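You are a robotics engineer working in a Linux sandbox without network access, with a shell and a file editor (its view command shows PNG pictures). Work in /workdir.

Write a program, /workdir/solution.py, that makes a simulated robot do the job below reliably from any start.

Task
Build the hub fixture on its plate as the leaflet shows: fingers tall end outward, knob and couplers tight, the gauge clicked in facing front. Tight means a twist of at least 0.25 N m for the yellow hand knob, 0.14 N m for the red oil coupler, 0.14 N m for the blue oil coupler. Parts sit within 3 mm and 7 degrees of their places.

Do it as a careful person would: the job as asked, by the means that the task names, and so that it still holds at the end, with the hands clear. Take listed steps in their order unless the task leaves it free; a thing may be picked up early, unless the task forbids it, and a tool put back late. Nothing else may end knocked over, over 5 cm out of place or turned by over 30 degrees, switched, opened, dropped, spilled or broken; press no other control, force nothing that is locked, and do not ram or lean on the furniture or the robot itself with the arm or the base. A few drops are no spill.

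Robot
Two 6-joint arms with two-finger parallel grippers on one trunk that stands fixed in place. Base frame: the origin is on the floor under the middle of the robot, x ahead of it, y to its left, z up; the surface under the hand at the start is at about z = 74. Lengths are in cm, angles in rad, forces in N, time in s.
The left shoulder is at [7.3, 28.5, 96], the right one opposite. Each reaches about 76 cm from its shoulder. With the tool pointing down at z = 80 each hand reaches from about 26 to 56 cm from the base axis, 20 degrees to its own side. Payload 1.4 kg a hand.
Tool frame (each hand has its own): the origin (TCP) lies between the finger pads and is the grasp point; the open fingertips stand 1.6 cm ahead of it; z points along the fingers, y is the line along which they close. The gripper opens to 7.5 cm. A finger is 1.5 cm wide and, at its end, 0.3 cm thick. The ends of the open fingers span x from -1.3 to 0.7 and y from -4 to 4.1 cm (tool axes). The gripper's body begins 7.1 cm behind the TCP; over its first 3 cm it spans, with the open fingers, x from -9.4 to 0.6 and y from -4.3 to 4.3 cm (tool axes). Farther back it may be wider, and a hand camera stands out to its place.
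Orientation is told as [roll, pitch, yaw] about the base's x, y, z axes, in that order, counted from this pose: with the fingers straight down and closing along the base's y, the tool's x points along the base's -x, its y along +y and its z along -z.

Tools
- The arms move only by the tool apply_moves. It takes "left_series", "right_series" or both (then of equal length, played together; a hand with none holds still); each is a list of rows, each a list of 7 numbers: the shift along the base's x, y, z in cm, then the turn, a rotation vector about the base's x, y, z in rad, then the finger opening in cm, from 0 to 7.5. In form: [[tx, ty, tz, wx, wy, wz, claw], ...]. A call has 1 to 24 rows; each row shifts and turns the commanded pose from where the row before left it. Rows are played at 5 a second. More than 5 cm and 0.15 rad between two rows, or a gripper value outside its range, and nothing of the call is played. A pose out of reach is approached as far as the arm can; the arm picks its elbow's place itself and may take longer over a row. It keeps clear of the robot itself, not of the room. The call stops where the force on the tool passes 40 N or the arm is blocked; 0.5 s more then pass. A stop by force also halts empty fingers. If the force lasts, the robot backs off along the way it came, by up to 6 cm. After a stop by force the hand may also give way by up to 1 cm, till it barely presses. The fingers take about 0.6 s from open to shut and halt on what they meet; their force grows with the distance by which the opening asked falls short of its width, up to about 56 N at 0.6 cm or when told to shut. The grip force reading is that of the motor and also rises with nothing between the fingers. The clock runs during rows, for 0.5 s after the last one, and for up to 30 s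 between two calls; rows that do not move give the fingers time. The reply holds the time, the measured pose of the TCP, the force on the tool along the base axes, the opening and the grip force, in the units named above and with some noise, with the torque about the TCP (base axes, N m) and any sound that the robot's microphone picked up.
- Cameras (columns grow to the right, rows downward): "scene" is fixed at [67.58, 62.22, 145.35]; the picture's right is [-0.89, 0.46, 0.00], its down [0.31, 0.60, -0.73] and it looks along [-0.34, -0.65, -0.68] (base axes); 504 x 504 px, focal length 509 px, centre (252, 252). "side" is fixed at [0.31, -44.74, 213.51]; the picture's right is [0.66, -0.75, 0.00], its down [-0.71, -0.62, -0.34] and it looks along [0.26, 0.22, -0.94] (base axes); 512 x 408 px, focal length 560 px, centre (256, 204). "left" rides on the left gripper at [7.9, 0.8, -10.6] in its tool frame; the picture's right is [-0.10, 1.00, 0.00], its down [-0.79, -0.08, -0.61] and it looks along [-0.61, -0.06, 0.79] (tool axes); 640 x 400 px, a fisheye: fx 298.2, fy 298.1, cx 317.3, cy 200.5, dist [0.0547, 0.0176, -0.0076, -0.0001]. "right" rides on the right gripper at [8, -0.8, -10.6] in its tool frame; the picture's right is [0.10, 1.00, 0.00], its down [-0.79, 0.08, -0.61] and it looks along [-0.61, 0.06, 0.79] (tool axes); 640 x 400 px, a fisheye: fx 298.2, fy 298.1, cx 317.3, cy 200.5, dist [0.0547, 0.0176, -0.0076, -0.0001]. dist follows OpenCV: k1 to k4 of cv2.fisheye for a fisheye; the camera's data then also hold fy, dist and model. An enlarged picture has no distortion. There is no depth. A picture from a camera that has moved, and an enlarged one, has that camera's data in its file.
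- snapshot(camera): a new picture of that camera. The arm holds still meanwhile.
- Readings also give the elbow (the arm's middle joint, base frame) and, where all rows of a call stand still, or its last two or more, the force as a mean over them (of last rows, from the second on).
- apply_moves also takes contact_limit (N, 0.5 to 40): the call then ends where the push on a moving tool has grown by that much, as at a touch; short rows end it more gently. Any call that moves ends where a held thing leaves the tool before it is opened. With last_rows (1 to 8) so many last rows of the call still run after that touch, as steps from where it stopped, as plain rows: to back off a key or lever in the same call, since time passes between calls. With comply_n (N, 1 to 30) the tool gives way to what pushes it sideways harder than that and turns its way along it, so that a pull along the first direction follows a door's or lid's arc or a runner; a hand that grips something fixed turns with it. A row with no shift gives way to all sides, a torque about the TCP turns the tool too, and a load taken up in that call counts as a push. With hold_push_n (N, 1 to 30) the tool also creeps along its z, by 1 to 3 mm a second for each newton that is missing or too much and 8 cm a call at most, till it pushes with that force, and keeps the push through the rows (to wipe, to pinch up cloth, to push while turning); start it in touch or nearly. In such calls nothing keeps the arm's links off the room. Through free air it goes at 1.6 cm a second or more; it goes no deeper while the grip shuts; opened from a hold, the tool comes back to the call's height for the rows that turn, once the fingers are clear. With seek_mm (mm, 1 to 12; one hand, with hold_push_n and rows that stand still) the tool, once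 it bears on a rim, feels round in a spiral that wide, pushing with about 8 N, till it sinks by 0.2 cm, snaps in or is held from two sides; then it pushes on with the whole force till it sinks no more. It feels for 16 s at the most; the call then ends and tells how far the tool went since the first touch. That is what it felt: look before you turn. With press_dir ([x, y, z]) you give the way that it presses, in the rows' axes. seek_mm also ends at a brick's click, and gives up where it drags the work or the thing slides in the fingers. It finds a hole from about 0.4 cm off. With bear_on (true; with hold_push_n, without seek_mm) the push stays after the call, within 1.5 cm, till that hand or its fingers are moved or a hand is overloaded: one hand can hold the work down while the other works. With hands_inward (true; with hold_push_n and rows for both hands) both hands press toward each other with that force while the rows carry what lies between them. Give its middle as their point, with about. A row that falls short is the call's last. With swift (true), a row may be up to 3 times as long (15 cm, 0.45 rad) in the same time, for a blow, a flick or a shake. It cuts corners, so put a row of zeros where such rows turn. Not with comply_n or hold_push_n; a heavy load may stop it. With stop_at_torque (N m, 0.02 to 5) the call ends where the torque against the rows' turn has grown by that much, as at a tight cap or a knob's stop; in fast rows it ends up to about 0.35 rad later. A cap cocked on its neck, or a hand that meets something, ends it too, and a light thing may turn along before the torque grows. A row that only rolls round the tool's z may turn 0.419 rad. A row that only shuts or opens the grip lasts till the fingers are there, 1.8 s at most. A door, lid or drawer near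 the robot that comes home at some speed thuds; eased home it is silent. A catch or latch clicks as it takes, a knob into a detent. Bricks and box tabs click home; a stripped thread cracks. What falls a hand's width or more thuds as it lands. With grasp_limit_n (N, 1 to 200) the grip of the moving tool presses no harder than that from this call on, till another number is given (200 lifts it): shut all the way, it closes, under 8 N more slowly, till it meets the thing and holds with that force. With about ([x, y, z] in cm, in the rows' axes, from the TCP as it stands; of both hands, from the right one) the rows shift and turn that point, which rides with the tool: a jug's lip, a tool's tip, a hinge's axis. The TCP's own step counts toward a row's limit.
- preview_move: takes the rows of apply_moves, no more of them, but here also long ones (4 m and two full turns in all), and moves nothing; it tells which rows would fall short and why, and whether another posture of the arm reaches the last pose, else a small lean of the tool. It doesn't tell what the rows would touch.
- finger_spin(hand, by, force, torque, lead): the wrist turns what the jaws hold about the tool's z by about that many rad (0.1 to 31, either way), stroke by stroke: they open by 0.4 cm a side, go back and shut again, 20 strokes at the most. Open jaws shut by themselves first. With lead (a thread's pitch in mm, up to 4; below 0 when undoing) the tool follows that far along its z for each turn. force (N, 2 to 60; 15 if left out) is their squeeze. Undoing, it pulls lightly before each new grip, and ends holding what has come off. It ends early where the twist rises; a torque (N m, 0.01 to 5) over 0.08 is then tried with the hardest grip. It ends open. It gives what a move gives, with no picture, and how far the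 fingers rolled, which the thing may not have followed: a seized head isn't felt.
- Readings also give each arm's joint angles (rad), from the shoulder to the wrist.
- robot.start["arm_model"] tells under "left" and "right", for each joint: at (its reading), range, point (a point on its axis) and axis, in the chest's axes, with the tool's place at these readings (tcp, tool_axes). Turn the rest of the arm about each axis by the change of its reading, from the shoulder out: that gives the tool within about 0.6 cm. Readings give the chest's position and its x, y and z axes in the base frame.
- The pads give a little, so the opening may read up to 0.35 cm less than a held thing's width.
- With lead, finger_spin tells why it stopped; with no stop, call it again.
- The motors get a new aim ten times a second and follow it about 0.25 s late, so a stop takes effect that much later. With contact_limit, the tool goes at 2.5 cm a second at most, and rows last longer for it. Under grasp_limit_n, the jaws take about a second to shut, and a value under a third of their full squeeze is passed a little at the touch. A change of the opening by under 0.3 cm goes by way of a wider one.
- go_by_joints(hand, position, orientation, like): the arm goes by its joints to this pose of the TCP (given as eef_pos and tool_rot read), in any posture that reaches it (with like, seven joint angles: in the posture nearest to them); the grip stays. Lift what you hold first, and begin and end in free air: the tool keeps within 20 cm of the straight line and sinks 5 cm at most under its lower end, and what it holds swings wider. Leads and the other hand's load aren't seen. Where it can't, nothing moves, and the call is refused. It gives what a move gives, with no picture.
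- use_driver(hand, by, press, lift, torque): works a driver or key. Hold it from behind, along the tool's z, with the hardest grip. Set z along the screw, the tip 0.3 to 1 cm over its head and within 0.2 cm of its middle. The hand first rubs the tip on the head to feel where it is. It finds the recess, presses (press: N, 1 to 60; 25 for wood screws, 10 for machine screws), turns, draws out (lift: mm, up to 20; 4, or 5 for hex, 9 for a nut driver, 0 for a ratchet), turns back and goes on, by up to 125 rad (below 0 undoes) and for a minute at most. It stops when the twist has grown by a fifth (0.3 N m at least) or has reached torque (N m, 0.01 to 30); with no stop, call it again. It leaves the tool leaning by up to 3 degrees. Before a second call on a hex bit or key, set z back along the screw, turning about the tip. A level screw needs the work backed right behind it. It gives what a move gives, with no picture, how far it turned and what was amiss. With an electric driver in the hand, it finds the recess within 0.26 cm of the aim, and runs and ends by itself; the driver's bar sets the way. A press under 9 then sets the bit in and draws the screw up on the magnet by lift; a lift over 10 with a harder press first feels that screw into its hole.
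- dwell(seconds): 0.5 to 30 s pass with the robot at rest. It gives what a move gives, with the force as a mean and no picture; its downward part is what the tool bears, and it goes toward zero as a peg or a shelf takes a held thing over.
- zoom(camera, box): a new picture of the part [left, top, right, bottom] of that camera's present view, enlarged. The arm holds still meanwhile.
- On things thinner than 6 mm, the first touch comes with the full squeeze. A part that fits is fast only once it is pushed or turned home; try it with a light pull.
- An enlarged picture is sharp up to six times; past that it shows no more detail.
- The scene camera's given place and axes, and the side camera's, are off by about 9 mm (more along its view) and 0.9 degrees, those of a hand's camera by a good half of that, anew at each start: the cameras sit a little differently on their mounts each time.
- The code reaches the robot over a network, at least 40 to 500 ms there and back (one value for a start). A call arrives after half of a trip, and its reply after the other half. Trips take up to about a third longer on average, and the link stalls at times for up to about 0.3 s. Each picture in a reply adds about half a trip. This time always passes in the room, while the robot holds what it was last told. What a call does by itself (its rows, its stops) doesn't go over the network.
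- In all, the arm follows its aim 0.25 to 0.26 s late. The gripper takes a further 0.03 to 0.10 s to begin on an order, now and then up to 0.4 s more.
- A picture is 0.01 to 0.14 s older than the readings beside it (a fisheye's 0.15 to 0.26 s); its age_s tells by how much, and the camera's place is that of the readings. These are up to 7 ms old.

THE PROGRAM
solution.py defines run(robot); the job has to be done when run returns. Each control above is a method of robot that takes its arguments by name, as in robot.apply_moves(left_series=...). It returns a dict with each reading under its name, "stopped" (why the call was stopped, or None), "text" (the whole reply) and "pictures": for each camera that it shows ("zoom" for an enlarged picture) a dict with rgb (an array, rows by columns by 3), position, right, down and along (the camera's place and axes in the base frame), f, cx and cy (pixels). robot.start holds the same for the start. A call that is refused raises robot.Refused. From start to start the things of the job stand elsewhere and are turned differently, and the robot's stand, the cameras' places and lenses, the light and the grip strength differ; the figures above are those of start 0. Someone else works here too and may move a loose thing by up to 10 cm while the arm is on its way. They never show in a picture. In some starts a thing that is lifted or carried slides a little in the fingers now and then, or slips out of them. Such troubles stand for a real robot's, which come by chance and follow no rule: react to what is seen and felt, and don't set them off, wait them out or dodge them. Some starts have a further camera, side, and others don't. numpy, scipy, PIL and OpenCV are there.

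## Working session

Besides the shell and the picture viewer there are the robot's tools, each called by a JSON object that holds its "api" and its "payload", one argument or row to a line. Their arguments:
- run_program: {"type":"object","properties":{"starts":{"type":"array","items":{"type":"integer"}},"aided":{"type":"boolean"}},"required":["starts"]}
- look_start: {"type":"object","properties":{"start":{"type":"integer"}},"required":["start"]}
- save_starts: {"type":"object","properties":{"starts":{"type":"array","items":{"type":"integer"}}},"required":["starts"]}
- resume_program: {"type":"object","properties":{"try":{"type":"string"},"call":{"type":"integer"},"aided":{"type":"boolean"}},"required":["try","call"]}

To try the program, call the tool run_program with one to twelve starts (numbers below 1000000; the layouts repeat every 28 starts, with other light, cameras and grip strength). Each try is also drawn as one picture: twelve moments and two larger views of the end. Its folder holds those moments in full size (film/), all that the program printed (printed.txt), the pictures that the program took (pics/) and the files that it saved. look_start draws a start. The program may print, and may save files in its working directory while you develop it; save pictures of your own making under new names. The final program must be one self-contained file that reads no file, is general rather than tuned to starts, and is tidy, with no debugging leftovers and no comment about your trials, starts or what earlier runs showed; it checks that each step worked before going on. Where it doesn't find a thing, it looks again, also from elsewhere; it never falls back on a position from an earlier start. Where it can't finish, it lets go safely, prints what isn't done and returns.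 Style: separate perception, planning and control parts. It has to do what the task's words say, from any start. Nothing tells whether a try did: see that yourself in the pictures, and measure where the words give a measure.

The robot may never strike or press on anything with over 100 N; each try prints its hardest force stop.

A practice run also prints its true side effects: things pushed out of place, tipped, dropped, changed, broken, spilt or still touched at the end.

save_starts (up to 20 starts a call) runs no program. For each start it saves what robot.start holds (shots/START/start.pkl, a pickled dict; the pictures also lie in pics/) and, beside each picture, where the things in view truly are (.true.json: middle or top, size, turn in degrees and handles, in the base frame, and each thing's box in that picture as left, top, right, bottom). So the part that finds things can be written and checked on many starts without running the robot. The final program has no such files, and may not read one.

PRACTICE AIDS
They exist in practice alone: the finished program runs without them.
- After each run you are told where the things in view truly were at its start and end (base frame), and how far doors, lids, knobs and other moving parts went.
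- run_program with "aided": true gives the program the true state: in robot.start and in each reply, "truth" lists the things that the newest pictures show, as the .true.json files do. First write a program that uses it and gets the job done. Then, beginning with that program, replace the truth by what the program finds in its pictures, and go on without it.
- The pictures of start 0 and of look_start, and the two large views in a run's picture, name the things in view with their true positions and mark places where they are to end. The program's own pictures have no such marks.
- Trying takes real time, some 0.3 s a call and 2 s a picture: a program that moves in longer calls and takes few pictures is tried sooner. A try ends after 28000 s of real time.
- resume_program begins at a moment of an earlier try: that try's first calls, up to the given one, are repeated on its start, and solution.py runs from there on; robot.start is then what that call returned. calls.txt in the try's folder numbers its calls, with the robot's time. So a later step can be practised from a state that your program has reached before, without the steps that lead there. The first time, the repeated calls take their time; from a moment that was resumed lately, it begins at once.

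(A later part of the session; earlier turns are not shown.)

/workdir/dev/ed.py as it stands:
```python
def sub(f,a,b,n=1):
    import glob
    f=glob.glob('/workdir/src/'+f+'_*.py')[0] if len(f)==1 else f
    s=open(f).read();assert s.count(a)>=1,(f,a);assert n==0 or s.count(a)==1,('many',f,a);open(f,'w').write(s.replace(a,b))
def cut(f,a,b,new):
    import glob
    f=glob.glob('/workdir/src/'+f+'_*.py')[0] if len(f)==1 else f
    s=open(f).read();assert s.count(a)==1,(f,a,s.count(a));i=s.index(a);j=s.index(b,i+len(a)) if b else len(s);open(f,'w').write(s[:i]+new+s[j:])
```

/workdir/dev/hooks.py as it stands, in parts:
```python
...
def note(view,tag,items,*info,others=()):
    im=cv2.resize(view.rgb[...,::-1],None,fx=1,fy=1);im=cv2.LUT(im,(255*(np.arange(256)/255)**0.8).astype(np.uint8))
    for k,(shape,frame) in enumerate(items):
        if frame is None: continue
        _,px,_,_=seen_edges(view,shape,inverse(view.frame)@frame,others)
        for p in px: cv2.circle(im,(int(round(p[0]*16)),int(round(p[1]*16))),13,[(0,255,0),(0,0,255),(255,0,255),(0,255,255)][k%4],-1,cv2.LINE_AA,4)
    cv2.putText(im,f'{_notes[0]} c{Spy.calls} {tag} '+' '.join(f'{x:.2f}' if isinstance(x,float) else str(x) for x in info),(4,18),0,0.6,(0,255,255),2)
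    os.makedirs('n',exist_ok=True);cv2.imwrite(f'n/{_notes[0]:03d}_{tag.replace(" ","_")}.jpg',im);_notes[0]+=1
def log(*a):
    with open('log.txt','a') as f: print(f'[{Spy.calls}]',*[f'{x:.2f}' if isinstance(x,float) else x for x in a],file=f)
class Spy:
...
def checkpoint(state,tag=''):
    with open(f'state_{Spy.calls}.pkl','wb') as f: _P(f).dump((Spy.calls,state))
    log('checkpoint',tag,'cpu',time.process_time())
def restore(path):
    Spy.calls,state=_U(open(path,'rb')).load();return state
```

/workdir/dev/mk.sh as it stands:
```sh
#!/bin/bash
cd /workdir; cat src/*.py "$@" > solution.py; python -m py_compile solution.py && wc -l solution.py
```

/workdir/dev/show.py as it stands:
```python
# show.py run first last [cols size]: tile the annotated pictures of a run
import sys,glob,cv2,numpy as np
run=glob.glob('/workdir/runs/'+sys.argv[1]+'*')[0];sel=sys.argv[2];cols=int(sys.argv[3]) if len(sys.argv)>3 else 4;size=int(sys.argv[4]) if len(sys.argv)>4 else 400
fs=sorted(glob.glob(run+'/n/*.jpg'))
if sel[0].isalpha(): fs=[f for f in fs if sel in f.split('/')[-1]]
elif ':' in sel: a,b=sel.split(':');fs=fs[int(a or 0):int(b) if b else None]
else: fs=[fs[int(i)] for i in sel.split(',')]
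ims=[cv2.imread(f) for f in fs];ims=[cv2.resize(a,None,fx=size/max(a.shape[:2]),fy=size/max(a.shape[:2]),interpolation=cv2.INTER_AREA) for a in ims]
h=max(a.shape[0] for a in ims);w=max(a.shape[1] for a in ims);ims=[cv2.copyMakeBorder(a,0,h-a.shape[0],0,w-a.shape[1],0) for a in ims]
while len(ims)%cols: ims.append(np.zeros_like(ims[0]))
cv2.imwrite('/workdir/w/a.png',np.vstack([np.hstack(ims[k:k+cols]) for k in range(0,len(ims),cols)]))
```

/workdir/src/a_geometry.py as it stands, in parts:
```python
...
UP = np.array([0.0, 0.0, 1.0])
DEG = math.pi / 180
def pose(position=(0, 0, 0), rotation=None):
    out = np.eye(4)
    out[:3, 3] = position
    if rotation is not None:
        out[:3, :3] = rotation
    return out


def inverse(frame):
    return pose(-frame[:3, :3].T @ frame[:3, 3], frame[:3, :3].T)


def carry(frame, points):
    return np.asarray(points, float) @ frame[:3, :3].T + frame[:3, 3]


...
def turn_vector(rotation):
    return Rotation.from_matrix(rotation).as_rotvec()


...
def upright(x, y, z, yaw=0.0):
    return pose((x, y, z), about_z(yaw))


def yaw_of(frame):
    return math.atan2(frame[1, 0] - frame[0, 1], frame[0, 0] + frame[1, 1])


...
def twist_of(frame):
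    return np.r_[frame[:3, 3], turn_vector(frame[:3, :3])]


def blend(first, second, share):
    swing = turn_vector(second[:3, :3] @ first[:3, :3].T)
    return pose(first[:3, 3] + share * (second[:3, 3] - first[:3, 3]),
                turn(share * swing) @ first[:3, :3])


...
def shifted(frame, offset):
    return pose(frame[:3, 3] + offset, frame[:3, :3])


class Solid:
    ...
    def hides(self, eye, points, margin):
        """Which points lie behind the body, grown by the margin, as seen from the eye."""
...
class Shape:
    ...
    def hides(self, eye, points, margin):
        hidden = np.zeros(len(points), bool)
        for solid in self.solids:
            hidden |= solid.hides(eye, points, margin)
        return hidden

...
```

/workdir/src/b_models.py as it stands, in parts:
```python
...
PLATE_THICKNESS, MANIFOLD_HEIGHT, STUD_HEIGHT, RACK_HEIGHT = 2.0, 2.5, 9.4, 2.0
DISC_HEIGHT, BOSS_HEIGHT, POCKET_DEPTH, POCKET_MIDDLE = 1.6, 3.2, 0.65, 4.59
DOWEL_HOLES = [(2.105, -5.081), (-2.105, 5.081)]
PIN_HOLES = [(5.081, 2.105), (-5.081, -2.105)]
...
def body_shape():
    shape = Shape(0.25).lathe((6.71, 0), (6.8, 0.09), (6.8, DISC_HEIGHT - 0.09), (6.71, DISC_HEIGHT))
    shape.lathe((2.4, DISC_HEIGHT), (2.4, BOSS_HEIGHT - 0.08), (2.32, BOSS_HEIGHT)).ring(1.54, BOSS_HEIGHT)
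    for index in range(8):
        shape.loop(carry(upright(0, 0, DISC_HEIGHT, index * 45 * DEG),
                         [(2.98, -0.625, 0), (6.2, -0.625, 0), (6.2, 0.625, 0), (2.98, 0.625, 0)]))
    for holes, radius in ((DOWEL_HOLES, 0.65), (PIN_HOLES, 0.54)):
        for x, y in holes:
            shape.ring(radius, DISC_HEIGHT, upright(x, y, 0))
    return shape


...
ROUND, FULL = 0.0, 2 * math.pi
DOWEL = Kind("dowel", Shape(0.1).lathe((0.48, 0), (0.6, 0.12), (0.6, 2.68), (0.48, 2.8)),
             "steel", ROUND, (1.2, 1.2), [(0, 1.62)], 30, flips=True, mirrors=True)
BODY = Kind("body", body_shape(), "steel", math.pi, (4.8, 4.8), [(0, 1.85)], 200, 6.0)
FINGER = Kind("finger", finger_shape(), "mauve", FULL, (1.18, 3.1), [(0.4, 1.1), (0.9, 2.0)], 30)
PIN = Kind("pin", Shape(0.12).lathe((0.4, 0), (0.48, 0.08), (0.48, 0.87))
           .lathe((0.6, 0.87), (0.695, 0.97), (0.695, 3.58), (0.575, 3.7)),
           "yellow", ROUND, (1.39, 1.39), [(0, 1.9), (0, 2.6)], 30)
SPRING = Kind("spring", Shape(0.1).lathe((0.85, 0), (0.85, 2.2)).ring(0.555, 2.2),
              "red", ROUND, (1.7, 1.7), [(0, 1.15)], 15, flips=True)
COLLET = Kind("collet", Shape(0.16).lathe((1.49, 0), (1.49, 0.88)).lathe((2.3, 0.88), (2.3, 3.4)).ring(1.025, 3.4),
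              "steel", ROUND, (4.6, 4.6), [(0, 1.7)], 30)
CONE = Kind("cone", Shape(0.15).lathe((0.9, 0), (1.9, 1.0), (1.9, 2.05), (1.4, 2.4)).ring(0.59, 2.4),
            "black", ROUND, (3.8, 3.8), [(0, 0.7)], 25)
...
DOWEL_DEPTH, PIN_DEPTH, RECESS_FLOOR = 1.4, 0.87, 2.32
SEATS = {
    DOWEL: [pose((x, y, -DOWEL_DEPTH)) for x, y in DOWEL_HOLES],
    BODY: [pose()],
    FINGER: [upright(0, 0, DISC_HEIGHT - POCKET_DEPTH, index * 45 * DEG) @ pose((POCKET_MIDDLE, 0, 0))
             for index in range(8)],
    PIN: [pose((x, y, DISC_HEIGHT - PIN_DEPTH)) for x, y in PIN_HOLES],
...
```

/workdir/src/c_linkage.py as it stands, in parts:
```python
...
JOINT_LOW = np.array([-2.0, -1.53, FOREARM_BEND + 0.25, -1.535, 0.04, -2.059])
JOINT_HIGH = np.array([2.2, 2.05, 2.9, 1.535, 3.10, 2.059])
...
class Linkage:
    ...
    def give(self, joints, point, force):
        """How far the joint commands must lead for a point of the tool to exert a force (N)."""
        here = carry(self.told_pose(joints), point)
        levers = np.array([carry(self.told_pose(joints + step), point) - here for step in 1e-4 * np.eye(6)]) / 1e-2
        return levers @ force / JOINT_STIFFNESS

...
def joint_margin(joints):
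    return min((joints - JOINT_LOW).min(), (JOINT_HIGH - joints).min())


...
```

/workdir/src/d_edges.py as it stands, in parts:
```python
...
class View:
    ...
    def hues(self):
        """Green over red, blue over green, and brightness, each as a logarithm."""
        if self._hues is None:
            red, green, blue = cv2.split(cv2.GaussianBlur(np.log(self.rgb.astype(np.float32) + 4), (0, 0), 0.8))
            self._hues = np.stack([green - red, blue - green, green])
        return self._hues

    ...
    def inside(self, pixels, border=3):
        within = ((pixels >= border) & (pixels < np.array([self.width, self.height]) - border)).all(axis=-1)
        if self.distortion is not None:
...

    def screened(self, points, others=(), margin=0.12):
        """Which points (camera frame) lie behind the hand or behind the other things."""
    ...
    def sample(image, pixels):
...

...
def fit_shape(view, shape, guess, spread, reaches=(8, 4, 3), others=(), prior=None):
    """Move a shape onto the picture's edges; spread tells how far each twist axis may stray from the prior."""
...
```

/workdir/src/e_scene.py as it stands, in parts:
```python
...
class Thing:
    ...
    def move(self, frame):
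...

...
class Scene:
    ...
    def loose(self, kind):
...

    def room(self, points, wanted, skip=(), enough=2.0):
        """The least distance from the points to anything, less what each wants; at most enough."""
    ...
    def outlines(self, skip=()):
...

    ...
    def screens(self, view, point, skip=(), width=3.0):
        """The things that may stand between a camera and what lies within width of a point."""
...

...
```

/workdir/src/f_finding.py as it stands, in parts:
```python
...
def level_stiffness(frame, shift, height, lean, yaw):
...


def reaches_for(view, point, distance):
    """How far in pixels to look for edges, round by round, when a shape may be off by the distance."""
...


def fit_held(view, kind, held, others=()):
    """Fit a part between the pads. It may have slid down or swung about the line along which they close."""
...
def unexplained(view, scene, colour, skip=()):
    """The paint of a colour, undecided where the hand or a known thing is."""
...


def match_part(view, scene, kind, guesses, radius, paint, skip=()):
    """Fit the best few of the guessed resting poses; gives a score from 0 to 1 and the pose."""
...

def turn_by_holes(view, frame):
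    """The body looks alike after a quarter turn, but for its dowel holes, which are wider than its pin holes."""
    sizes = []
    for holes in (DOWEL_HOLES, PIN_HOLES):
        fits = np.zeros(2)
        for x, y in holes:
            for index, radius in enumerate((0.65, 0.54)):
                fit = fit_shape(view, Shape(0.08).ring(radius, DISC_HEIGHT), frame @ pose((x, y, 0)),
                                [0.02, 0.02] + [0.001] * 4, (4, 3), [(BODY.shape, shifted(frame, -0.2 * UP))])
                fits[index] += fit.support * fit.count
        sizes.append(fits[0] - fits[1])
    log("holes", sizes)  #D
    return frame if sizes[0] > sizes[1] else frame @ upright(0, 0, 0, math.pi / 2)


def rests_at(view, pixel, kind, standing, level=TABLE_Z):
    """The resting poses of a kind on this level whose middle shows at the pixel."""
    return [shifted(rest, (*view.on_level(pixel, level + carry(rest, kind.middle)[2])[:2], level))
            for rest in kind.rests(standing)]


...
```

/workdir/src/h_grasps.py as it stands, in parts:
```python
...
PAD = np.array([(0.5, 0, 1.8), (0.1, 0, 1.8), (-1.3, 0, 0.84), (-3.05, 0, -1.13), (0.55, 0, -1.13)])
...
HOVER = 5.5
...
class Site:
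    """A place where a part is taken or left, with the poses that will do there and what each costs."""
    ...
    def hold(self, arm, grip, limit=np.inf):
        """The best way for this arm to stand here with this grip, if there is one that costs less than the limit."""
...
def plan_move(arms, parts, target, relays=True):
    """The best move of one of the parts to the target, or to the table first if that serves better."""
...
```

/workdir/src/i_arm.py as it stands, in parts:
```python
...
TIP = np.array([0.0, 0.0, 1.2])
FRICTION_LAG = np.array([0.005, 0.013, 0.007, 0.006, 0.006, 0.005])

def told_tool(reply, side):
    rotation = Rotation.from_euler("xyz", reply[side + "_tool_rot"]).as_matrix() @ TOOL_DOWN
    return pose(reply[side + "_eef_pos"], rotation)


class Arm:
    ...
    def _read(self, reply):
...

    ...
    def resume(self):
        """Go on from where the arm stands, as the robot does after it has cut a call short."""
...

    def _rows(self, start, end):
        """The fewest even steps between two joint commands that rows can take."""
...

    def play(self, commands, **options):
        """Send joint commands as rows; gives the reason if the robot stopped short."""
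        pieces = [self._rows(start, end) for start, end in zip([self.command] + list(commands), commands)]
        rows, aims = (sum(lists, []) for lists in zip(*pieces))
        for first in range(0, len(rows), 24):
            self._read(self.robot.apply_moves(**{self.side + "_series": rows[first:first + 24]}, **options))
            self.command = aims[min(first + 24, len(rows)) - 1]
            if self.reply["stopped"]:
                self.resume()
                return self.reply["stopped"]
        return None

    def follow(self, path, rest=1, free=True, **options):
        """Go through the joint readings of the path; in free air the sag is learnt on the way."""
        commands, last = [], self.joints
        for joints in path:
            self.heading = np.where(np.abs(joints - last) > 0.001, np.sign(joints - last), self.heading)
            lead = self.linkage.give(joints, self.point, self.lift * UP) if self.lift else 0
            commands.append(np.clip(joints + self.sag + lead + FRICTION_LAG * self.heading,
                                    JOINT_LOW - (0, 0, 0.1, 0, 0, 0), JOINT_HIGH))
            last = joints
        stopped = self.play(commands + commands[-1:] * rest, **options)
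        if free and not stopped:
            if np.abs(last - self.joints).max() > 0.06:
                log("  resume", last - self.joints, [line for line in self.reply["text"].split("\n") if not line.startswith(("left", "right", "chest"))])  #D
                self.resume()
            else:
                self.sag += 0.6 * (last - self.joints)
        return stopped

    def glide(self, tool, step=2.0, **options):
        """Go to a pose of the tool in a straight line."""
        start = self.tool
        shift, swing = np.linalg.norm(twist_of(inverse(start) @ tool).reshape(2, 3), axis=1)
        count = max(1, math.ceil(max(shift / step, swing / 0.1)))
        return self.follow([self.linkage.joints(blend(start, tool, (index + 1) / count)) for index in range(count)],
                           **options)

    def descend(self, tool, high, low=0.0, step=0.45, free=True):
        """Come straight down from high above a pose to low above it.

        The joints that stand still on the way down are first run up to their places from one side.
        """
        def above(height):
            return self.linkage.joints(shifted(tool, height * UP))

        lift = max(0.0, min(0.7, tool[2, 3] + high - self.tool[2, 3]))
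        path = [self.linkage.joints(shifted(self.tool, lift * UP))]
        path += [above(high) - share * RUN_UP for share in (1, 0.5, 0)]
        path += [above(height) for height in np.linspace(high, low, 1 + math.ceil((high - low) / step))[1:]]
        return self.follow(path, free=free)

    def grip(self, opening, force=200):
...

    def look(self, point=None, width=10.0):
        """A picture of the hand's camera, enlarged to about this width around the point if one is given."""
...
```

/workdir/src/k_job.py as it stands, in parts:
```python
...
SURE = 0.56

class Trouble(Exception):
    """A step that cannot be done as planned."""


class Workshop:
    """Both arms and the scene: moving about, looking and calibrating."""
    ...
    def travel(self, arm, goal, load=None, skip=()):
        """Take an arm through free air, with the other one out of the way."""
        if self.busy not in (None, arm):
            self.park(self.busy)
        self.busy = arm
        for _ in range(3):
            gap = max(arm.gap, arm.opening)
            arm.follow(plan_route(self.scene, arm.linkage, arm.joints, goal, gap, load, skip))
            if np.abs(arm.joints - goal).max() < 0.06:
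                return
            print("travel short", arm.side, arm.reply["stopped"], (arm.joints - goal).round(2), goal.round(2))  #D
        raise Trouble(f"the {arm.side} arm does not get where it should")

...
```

View /workdir/w/a.png

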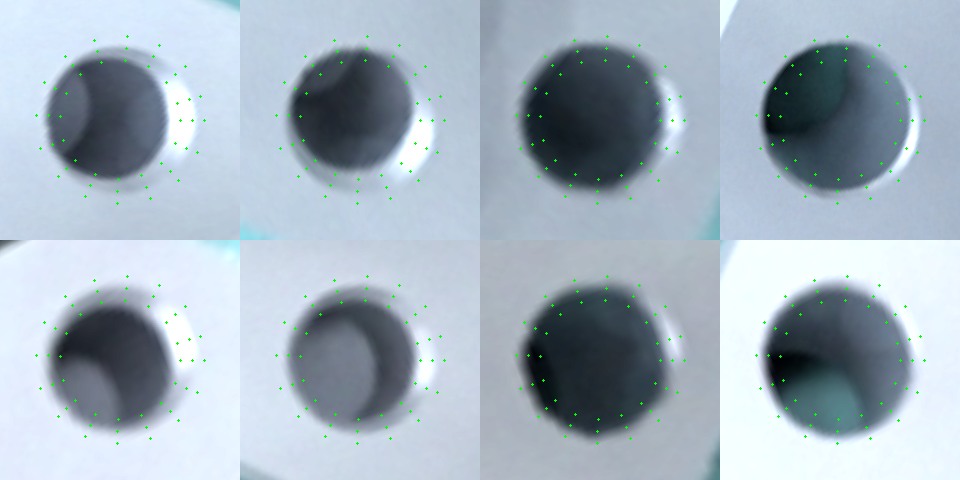

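```bash
cd /workdir; python - <<'EOF'
exec(open('dev/ed.py').read())
cut('f','def turn_by_holes','def rests_at(','''def turn_by_holes(view, frame):
    """The body looks alike after a quarter turn, but its dowel holes are wider and darker than its pin holes."""
    circle = np.c_[np.cos(np.arange(21) * 0.3), np.sin(np.arange(21) * 0.3)]

    def darkness(hole):
        rings = np.dstack([hole + np.array([0.2, 0.4, 0.55, 0.85])[:, None, None] * circle, np.full((4, 21), DISC_HEIGHT)])
        points = carry(inverse(view.frame) @ frame, rings)
        pixels, eye = view.pixels(points), carry(inverse(frame), view.frame[:3, 3])
        seen = (view.inside(pixels) & ~view.screened(points.reshape(-1, 3)).reshape(4, 21)
                & ~BODY.shape.hides(eye, rings.reshape(-1, 3) + 0.1 * UP, 0).reshape(4, 21))
        tones = view.sample(view.hues[2], pixels)
        return [np.median(tones[3]) - tones[:3].mean()] if seen.mean() > 0.8 else []

    dowels, pins = (sum(map(darkness, holes), []) for holes in (DOWEL_HOLES, PIN_HOLES))
    log("holes", dowels, pins)  #D
    return frame @ upright(0, 0, 0, math.pi / 2) if dowels and pins and np.mean(pins) > np.mean(dowels) else frame


''')
sub('b','((DOWEL_HOLES, 0.65), (PIN_HOLES, 0.54))','((DOWEL_HOLES, 0.63), (PIN_HOLES, 0.54))')
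sub('k','''class Trouble(Exception):
    """A step that cannot be done as planned."""


''','')
sub('i','''def told_tool(''','''class Trouble(Exception):
    """A step that cannot be done as planned."""


def told_tool(''')
cut('i','    def play(self','    def glide','''    def play(self, commands, **options):
        """Send joint commands as rows."""
        pieces = [self._rows(start, end) for start, end in zip([self.command] + list(commands), commands)]
        rows, aims = (sum(lists, []) for lists in zip(*pieces))
        for first in range(0, len(rows), 24):
            self._read(self.robot.apply_moves(**{self.side + "_series": rows[first:first + 24]}, **options))
            self.command = aims[min(first + 24, len(rows)) - 1]
            if self.reply["stopped"]:
                self.resume()
                raise Trouble(self.reply["stopped"])

    def follow(self, path, free=True, **options):
        """Go through the joint readings of the path; in free air the sag is learnt on the way."""
        if min(map(joint_margin, path)) < min(-0.03, joint_margin(self.joints) - 0.03):
            raise Trouble(f"a pose is out of the {self.side} arm's reach")
        commands, last = [], self.joints
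        for joints in path:
            self.heading = np.where(np.abs(joints - last) > 0.001, np.sign(joints - last), self.heading)
            lead = self.linkage.give(joints, self.point, self.lift * UP) if self.lift else 0
            commands.append(np.clip(joints + self.sag + lead + FRICTION_LAG * self.heading,
                                    JOINT_LOW - (0, 0, 0.1, 0, 0, 0), JOINT_HIGH))
            last = joints
        self.play(commands + commands[-1:], **options)
        if free and np.abs(last - self.joints).max() > 0.06:
            log("  resume", last - self.joints)  #D
            self.resume()
        elif free:
            self.sag += 0.6 * (last - self.joints)

''')
sub('i','        return self.follow([self.linkage.joints(blend(start, tool, (index + 1) / count)) for index in range(count)],\n                           **options)','        self.follow([self.linkage.joints(blend(start, tool, (index + 1) / count)) for index in range(count)], **options)')
sub('i','return self.follow(path, free=free)','self.follow(path, free=free)')
sub('k','''            print("travel short", arm.side, arm.reply["stopped"], (arm.joints - goal).round(2), goal.round(2))  #D
''','')
EOF
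cat > src/l_handling.py <<'EOF'
def spun_like(seat, frame, period):
    """The seat, turned about its z by as many periods as bring it nearest to the frame."""
    yaw = yaw_of(inverse(seat) @ frame)
    return seat @ upright(0, 0, 0, period * round(yaw / period) if period else yaw)


class Load:
    """A part in a hand: its pose in the tool frame as last seen, and as it was taken."""

    def __init__(self, part, arm, width, held):
        self.part, self.kind, self.arm, self.width, self.held, self.taken = part, part.kind, arm, width, held, held

    @property
    def frame(self):
        return self.arm.tool @ self.held

    def tool_for(self, frame, height=0.0):
        return shifted(frame, height * UP) @ inverse(self.held)

    @property
    def gripped(self):
        return -0.45 < self.arm.gap - self.width < 0.2


class Handler(Workshop):
    """Taking parts up and putting them down."""

    def __init__(self, robot):
        super().__init__(robot)
        self.load = None

    def refind(self, arm, part, radius=0.8):
        """Look closely at a loose part and take over where it is now; one that is gone is forgotten."""
        kind = part.kind
        view = arm.look(part.middle, max(7, 2.8 * kind.radius))
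        paint = unexplained(view, self.scene, kind.colour, [part])
        score, frame = match_part(view, self.scene, kind, [part.frame], radius, paint, [part])
        note(view, "refind", [(kind.shape, frame)], score)  #D
        log("refind", kind.name, score, twist_of(inverse(part.frame) @ frame))  #D
        if score < SURE - 0.06:
            self.scene.parts.remove(part)
            raise Trouble(f"the {kind.name} is not where it was")
        part.move(frame)

    def take(self, hold):
        """Pick a part up. Gives False, with the hand still empty, if the part's place calls for a new plan."""
        arm, part, kind, planned = hold.arm, hold.site.part, hold.site.kind, hold.site.frame
        squared = inverse(planned) @ hold.frame
        arm.opening = hold.opening
        self.travel(arm, arm.linkage.joints(shifted(hold.frame @ hold.grip.tool, HOVER * UP)))
        self.refind(arm, part)
        tool = part.frame @ squared @ hold.grip.tool
        shift, swing = np.linalg.norm(twist_of(inverse(planned) @ part.frame).reshape(2, 3), axis=1)
        if (shift > 1.2 or swing > 0.15 or joint_margin(arm.linkage.joints(tool)) < 0.02
                or hold.site.room(arm.linkage, tool, hold.opening) < -0.08):
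            return False
        clear = max(1.0, part.high[2] + 0.5 - carry(tool, PAD)[:, 2].min())
        arm.glide(shifted(tool, clear * UP))
        for high in (clear, 1.0, 1.0):
            arm.descend(tool, high, step=0.6)
            miss = carry(inverse(tool), carry(arm.tool, TIP)) - TIP
            log("  at grasp", miss, turn_vector(arm.tool[:3, :3] @ tool[:3, :3].T) / DEG)  #D
            if np.abs(miss).max() > 0.6 or np.abs(miss).max() < 0.2:
                break
        if np.abs(miss).max() > 0.35:
            raise Trouble(f"the fingers do not get round the {kind.name}")
        arm.grip(0, kind.force)
        log("gripped", kind.name, arm.gap, arm.reply[arm.side + "_finger_force"])  #D
        held = inverse(arm.tool) @ part.frame @ squared
        held[1, 3] = inverse(hold.grip.tool)[1, 3]
        load = Load(part, arm, hold.grip.width, held)
        if not load.gripped:
            arm.grip(hold.opening, kind.force)
            raise Trouble(f"the {kind.name} is not between the pads")
        self.load, arm.point, arm.lift = load, carry(held, kind.middle), kind.weight
        arm.glide(shifted(arm.tool, HOVER * UP), 1.5)
        log("lifted", (arm.tool - shifted(tool, HOVER * UP))[:3, 3], arm.reply[arm.side + "_ft_force"])  #D
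        self.sight_load(arm.look(carry(load.frame, kind.middle), max(6, 2.8 * kind.radius)))
        return True

    def sight_load(self, view):
        load, tool = self.load, view.linkage.tool(view.joints)
        fit = fit_held(view, load.kind, load.taken, self.scene.screens(view, carry(tool, TIP), [load.part]))
        note(view, "held", [(load.kind.shape, fit.frame)], fit.support, fit.count)  #D
        if fit.support > 0.45:
            load.held = inverse(tool) @ fit.frame
            log("held", fit.support, fit.count, (fit.frame - tool @ load.taken)[:3, 3], turn_vector(load.held[:3, :3] @ load.taken[:3, :3].T) / DEG, load.arm.gap)  #D
            if np.linalg.norm((load.held - load.taken)[:3, 3]) > 0.15:
                load.taken = load.held
        load.part.move(tool @ load.held)
        if not load.gripped or fit.support < 0.3:
            raise Trouble(f"the {load.kind.name} is not in the hand as it should be")

    def sight_base(self, view, base):
        """Where a thing that parts are fitted to appears in this picture."""
        others = self.scene.outlines([base, self.scene.fixed["beam"]])
        fit = fit_shape(view, base.shape, base.frame, level_stiffness(base.frame, 0.15, 0.1, 0.004, 0.006),
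                        reaches_for(view, base.frame[:3, 3], 0.5), others)
        note(view, "base", [(base.shape, fit.frame)], fit.support, fit.count, others=others)  #D
        log("base", fit.support, fit.count, twist_of(inverse(base.frame) @ fit.frame))  #D
        return fit.frame if fit.support > 0.45 else base.frame

    def bring(self, frame, height):
        """Carry the load to this height above a pose."""
        load = self.load
        self.travel(load.arm, load.arm.linkage.joints(load.tool_for(frame, height + 1.2)),
                    carry(load.held, load.kind.skin), [load.part])
        load.arm.descend(load.tool_for(frame, height), 1.2)
        load.part.move(load.frame)

    def release(self, opening, rise):
        """Stop pushing, let go and rise clear."""
        load, arm = self.load, self.load.arm
        arm.lift = 0.0
        arm.follow([arm.joints], free=False)
        load.part.move(load.frame)
        arm.grip(opening, load.kind.force)
        self.load = None
        arm.glide(shifted(arm.tool, rise * UP), 1.0)

    def set_down(self, hold):
        """Stand the load on the table."""
        load = self.load
        self.bring(hold.frame, 1.5)
        self.sight_load(load.arm.look(load.part.middle, max(6, 2.8 * load.kind.radius)))
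        load.arm.descend(load.tool_for(hold.frame), 1.5, -0.45, free=False)
        log("set down", twist_of(inverse(hold.frame) @ load.frame), load.arm.reply[load.arm.side + "_ft_force"])  #D
        stands = upright(*load.frame[:2, 3], hold.frame[2, 3], yaw_of(load.frame))
        self.release(hold.opening, HOVER)
        load.part.move(stands)

    def stir(self, seat, height, radius, spin):
        """Rub the load round on what it rests on, aiming at this height above the seat."""
        load, shares = self.load, np.linspace(0, 1, 17)[1:]
        frames = [seat @ upright(size * radius * math.cos(angle), size * radius * math.sin(angle), 0,
                                 size * spin * math.sin(1.5 * angle))
                  for size, angle in zip(np.minimum(1, 1.3 * np.sin(math.pi * shares)), 2 * FULL * shares)]
        load.arm.follow([load.arm.linkage.joints(load.tool_for(frame, height)) for frame in frames], free=False)

    def dab(self, seat, gate):
        """Come down on a rim this high above the seat, again and again round it, until the load passes."""
        load, bias = self.load, np.zeros(3)
        arm = load.arm
        for attempt in range(8):
            angle, radius = 2.4 * attempt, 0.06 * math.sqrt(max(0, attempt - 1))
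            aim = np.array([radius * math.cos(angle), radius * math.sin(angle), 0])
            arm.descend(load.tool_for(shifted(seat, aim + bias)), gate + 0.7, gate - 0.8, free=False)
            miss = (load.frame - seat)[:3, 3]
            log("  dab", gate, aim[:2], miss - gate * UP, twist_of(inverse(seat) @ load.frame)[3:] / DEG, arm.reply[arm.side + "_ft_force"])  #D
            if miss[2] > gate + 0.6:
                break
            if miss[2] > gate - 0.38:
                bias -= 0.6 * (miss - aim) * (1, 1, 0)
                self.stir(shifted(seat, aim + bias), gate - 0.8, 0.25, 2.5 * DEG * (load.kind.period > 1))
                log("  stir", gate, aim[:2], (load.frame - seat)[:3, 3] - gate * UP, twist_of(inverse(seat) @ load.frame)[3:] / DEG, arm.reply[arm.side + "_ft_force"])  #D
            if (load.frame - seat)[2, 3] < gate - 0.38:
                return
        raise Trouble(f"the {load.kind.name} does not go in")

    def line_up(self, hold, base, height):
        """Bring the load over its seat; gives the seat as the camera sees it from there."""
        load = self.load
        self.bring(hold.frame, height + 1.3)
        view = load.arm.look(carry(hold.frame, (0, 0, height + 1.0)), max(13, 3.5 * load.kind.radius))
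        self.sight_load(view)
        seat = self.sight_base(view, base) @ base.back @ hold.frame
        log("offset", twist_of(inverse(seat) @ load.frame))  #D
        return seat

    def insert(self, hold, base, gates):
        """Lower the load into its seat past rims that lie so high above it."""
        load, arm = self.load, self.load.arm
        seat = self.line_up(hold, base, gates[0])
        for gate in gates:
            if load.frame[2, 3] > seat[2, 3] + gate + 2:
                arm.glide(load.tool_for(seat, gate + 0.7), 0.8, free=False)
            self.dab(seat, gate)
        arm.glide(load.tool_for(seat, -0.7), 0.4, free=False)
        log("after", twist_of(inverse(seat) @ load.frame), arm.reply[arm.side + "_ft_force"])  #D
        self.release(hold.opening, hold.site.rise)
        load.part.move(hold.site.frame)

    def check(self, arm, part, base):
        """Whether a part sits where the scene has it."""
        kind, others = part.kind, self.scene.outlines([part, self.scene.fixed["beam"]])
        view = arm.look(part.middle, max(12, 3 * kind.radius))
        seat = self.sight_base(view, base) @ base.back @ part.frame
        fit = fit_shape(view, kind.shape, seat, level_stiffness(seat, 0.04, 0.3, 0.02, 0.02),
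                        reaches_for(view, part.middle, 0.6), others)
        note(view, "seated", [(kind.shape, fit.frame)], fit.support, fit.count, others=others)  #D
        log("seated", fit.support, fit.count, twist_of(inverse(seat) @ fit.frame))  #D
        part.move(part.frame @ inverse(seat) @ fit.frame)
        return True


EOF
cat > dev/e8.py <<'EOF'
GATES={DOWEL:[DOWEL_DEPTH],BODY:[STUD_HEIGHT,2.8-DOWEL_DEPTH],FINGER:[POCKET_DEPTH],PIN:[PIN_DEPTH],SPRING:[STUD_HEIGHT-RECESS_FLOOR],COLLET:[STUD_HEIGHT-RECESS_FLOOR,0.88],CONE:[STUD_HEIGHT-5.6]}
def do(w,kind,seat):
    sc=w.scene;base=sc.fixed['plate'] if kind in (DOWEL,BODY,CONE) else [p for p in sc.parts if p.kind is BODY][0];gates=GATES[kind]
    for attempt in range(5):
        target=Site(sc,kind,base.frame@seat,max(4,gates[0]+2.5),care=1.0);t0=time.process_time()
        m=plan_move(w.arms,sc.loose(kind),target);log('== plan',kind.name,m.cost,m.take.arm.side,m.take.opening,'tilt',math.acos(min(1,-(m.leave.frame@m.leave.grip.tool)[2,2]))/DEG,m.take.grip.cost,'direct' if m.leave.site is target else 'relay','cpu',time.process_time()-t0)
        if not w.take(m.take): continue
        if m.leave.site is not target: w.set_down(m.leave);continue
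        p=m.take.site.part;w.insert(m.leave,base,gates);w.check(m.take.arm,p,base);p.fitted=True;checkpoint(w);return
def run(robot):
    Spy.robot=robot;w=restore('/workdir/runs/022_start0/state_126.pkl');sc=w.scene;w.load=None
    for a in w.arms: a.point,a.lift=TIP,0.0
    for p in sc.parts:
        if p.fitted: p.move(shifted(p.frame,-0.2*UP))
    do(w,BODY,SEATS[BODY][0])
    for i in (0,1,7,2): do(w,FINGER,SEATS[FINGER][i])
EOF
dev/mk.sh dev/hooks.py dev/e8.py
```

```text
1841 solution.py
```

{"api": "resume_program", "payload": {
  "try": "022_start0",
  "call": 126
}}

```text
start 0: the program crashed; ended at 289 s after 62 calls; force stops 0; side effects: none; picture: runs/024_start0/film.png
truly, at the start (base frame, cm): steel dowel middle [28.8, 6.6, 75.4], turned -17.0 degrees; brass stop pin middle [45.6, -33.4, 75.8], turned -6.0 degrees; steel dowel middle [22.0, -18.0, 75.4], turned -93.0 degrees; brass stop pin middle [30.8, -23.5, 75.8], turned 180.0 degrees; grey fixture body middle [48.6, 5.1, 75.6], turned -166.0 degrees; rest finger middle [34.0, -31.8, 75.7], turned 1.0 degrees; rest finger middle [33.2, -36.9, 75.7], turned -18.0 degrees; rest finger middle [39.8, -36.3, 75.7], turned 3.0 degrees; rest finger middle [40.5, -43.6, 75.7], turned -32.0 degrees; rest finger middle [55.4, -23.9, 75.7], turned -10.0 degrees; rest finger middle [50.1, -37.9, 75.7], turned -26.0 degrees; rest finger middle [58.2, -37.8, 75.7], turned 16.0 degrees; rest finger middle [49.3, -47.5, 75.7], turned -27.0 degrees; red spring middle [33.0, 10.3, 75.1], turned 8.0 degrees; slotted collet middle [50.1, 30.3, 75.7], turned 132.0 degrees; black spreader cone middle [23.1, -9.5, 75.2], turned -97.0 degrees
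truly, at the end (base frame, cm): steel dowel middle [44.6, -16.1, 76.0], turned -62.0 degrees; brass stop pin middle [45.6, -33.4, 75.8], turned -6.0 degrees; steel dowel middle [40.4, -5.9, 76.0], turned -94.0 degrees; brass stop pin middle [30.8, -23.5, 75.8], turned 180.0 degrees; grey fixture body middle [42.5, -11.0, 77.6], turned -90.0 degrees; rest finger middle [33.7, -31.9, 75.7], turned 2.0 degrees; rest finger middle [47.0, -11.0, 78.3], turned 0.0 degrees; rest finger middle [39.8, -36.3, 75.7], turned 3.0 degrees; rest finger middle [45.7, -7.8, 78.3], turned 45.0 degrees; rest finger middle [55.4, -23.9, 75.7], turned -10.0 degrees; rest finger middle [50.1, -37.9, 75.7], turned -26.0 degrees; rest finger middle [58.2, -37.8, 75.7], turned 16.0 degrees; rest finger middle [49.3, -47.5, 75.7], turned -27.0 degrees; red spring middle [33.0, 10.3, 75.1], turned 8.0 degrees; slotted collet middle [50.1, 30.3, 75.7], turned 132.0 degrees; black spreader cone middle [23.1, -9.5, 75.2], turned -97.0 degrees
Traceback (most recent call last):
  File "solution.py", line 1841, in run
    for i in (0,1,7,2): do(w,FINGER,SEATS[FINGER][i])
                        ~~^^^^^^^^^^^^^^^^^^^^^^^^^^^
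  File "solution.py", line 1832, in do
    if not w.take(m.take): continue
           ~~~~~~^^^^^^^^
  File "solution.py", line 1666, in take
    arm.glide(shifted(arm.tool, HOVER * UP), 1.5)
    ~~~~~~~~~^^^^^^^^^^^^^^^^^^^^^^^^^^^^^^^^^^^^
  File "solution.py", line 1419, in glide
    self.follow([self.linkage.joints(blend(start, tool, (index + 1) / count)) for index in range(count)], **options)
    ~~~~~~~~~~~^^^^^^^^^^^^^^^^^^^^^^^^^^^^^^^^^^^^^^^^^^^^^^^^^^^^^^^^^^^^^^^^^^^^^^^^^^^^^^^^^^^^^^^^^^^^^^^^^^^^^
  File "solution.py", line 1407, in follow
    self.play(commands + commands[-1:], **options)
    ~~~~~~~~~^^^^^^^^^^^^^^^^^^^^^^^^^^^^^^^^^^^^^
  File "solution.py", line 1394, in play
    raise Trouble(self.reply["stopped"])
<run_path>.Trouble: stopped in row 5 (right hand): the held thing left the tool; the commanded pose is now the measured one
```

```bash
cd /workdir; cat runs/024_start0/log.txt; python dev/show.py 024_start0 0: 7 260
```

```text
[126] == plan body 0.50 right 6.60 tilt 24.00 0.00 direct cpu 2.58
[128] holes [np.float32(0.7384927), np.float32(0.81622386)] [np.float32(1.0019011), np.float32(0.96840596)]
[128] refind body 0.78959 [ 0.196  0.544  0.088  0.006 -0.007  1.575]
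[128] == plan body 0.94 right 6.60 tilt 24.00 0.00 direct cpu 1.90
[130] holes [np.float32(0.9502413), np.float32(0.8352325)] [np.float32(0.6907532), np.float32(0.71325445)]
[130] refind body 0.83859295 [-0.277 -0.054  0.031 -0.002  0.003 -0.009]
[132]   at grasp [ 0.133 -0.058  0.068] [-0.101 -0.104 -0.154]
[133] gripped body 4.78 55.70
[134] lifted [ 0.317  0.171 -0.453] [-0.6, -0.4, -7.0]
[135] held 0.77 773 [-0.06  -0.052 -0.097] [ 0.023  0.041 -0.289] 4.78
[139] held 0.78 774 [ 0.029 -0.067 -0.105] [-0.048  0.007 -0.31 ] 4.78
[139] base 1.00 41 [-0.133 -0.     0.116 -0.     0.001 -0.002]
[139] offset [ 0.168  0.133 10.878  0.007 -0.008  0.002]
[140]   dab 9.40 [0. 0.] [ 0.093  0.146 -0.606] [ 0.265 -0.111  0.105] [2.5, 0.5, -4.1]
[142]   dab 1.40 [0. 0.] [ 0.054  0.166 -0.579] [ 0.45  -0.148  0.134] [0.0, -0.4, -3.9]
[143] after [ 0.076  0.172 -0.19   0.008 -0.002  0.002] [1.0, 0.6, 1.1]
[147] base 0.95 172 [-0.133  0.229  0.16  -0.001  0.002  0.001]
[147] seated 0.83 697 [-0.051  0.003 -0.119 -0.001 -0.     0.   ]
[147] checkpoint  cpu 6.92
[147] == plan finger 0.10 right 2.98 tilt 0.00 0.00 direct cpu 0.90
[149] refind finger 0.833616 [ 0.29  -0.184 -0.008  0.001 -0.     0.009]
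[151]   at grasp [0.155 0.062 0.093] [-0.005  0.144  0.276]
[152] gripped finger 1.17 27.30
[153] lifted [-0.107  0.168 -0.055] [-0.6, 1.1, -2.3]
[154] held 0.69 83 [-0.018  0.    -0.068] [ 0.168 -0.174 -0.286] 1.17
[157] held 0.84 43 [-0.016  0.036 -0.15 ] [-0.137  0.776 -0.069] 1.17
[157] base 0.75 450 [0.018 0.172 0.052 0.001 0.002 0.003]
[157] offset [ 0.011 -0.046  1.875  0.01   0.016 -0.007]
[158]   dab 0.65 [0. 0.] [-0.258 -0.223 -0.212] [-0.344  0.618 -0.292] [5.5, 1.1, 6.1]
[159]   stir 0.65 [0. 0.] [-0.109  0.239 -0.179] [0.292 0.253 0.001] [-2.6, -1.9, 0.9]
[160]   dab 0.65 [-0.  0.] [ 0.139  0.184 -0.204] [ 0.06  -0.163 -0.273] [3.4, 1.1, 4.5]
[161]   stir 0.65 [-0.  0.] [-0.014 -0.069 -0.943] [-0.516 -0.006 -0.163] [-4.5, -2.4, -0.7]
[162] after [ 0.093  0.084 -0.44  -0.004 -0.003 -0.001] [2.4, 0.1, 3.9]
[166] base 0.73 390 [0.013 0.136 0.197 0.001 0.002 0.002]
[166] seated 0.82 76 [ 0.008  0.018 -0.374 -0.004  0.009  0.002]
[166] checkpoint  cpu 8.98
[166] == plan finger 0.13 right 2.98 tilt 0.00 0.00 direct cpu 0.66
[168] refind finger 0.8439491 [ 0.444  0.    -0.001  0.    -0.001  0.011]
[170]   at grasp [-0.147  0.037 -0.196] [-0.187 -0.168  0.178]
[171] gripped finger 1.19 27.80
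[172] lifted [-0.158  0.131 -0.349] [-0.4, -0.5, -2.4]
[173] held 0.75 84 [ 0.002 -0.029 -0.076] [-0.15   0.666 -0.181] 1.19
[176] held 0.89 55 [ 0.009 -0.028 -0.054] [-0.042  1.373 -0.041] 1.19
[176] base 0.75 394 [ 0.009  0.168 -0.023 -0.002  0.004  0.002]
[176] offset [ 0.016 -0.179  2.278  0.002  0.003 -0.004]
[177]   dab 0.65 [0. 0.] [ 0.056 -0.007 -0.876] [-0.133  0.126 -0.093] [-1.2, -0.8, -0.5]
[178] after [ 0.133  0.023 -0.369 -0.     0.    -0.002] [1.5, 1.1, 3.8]
[182] base 0.70 329 [0.026 0.203 0.167 0.    0.003 0.001]
[182] seated 0.86 80 [ 0.01  -0.006 -0.247 -0.008  0.009  0.005]
[182] checkpoint  cpu 10.73
[182] == plan finger 0.25 right 2.98 tilt 0.00 0.00 direct cpu 0.83
[184] refind finger 0.82368386 [-0.038  0.097 -0.012  0.002 -0.    -0.003]
[186]   at grasp [-0.02  -0.04  -0.013] [ 0.094 -0.033 -0.042]
[187] gripped finger 1.17 24.20
[188]   stopped: apply_moves stopped in row 5 (right hand): the held thing left the tool; the commanded pose is now the measured one
```

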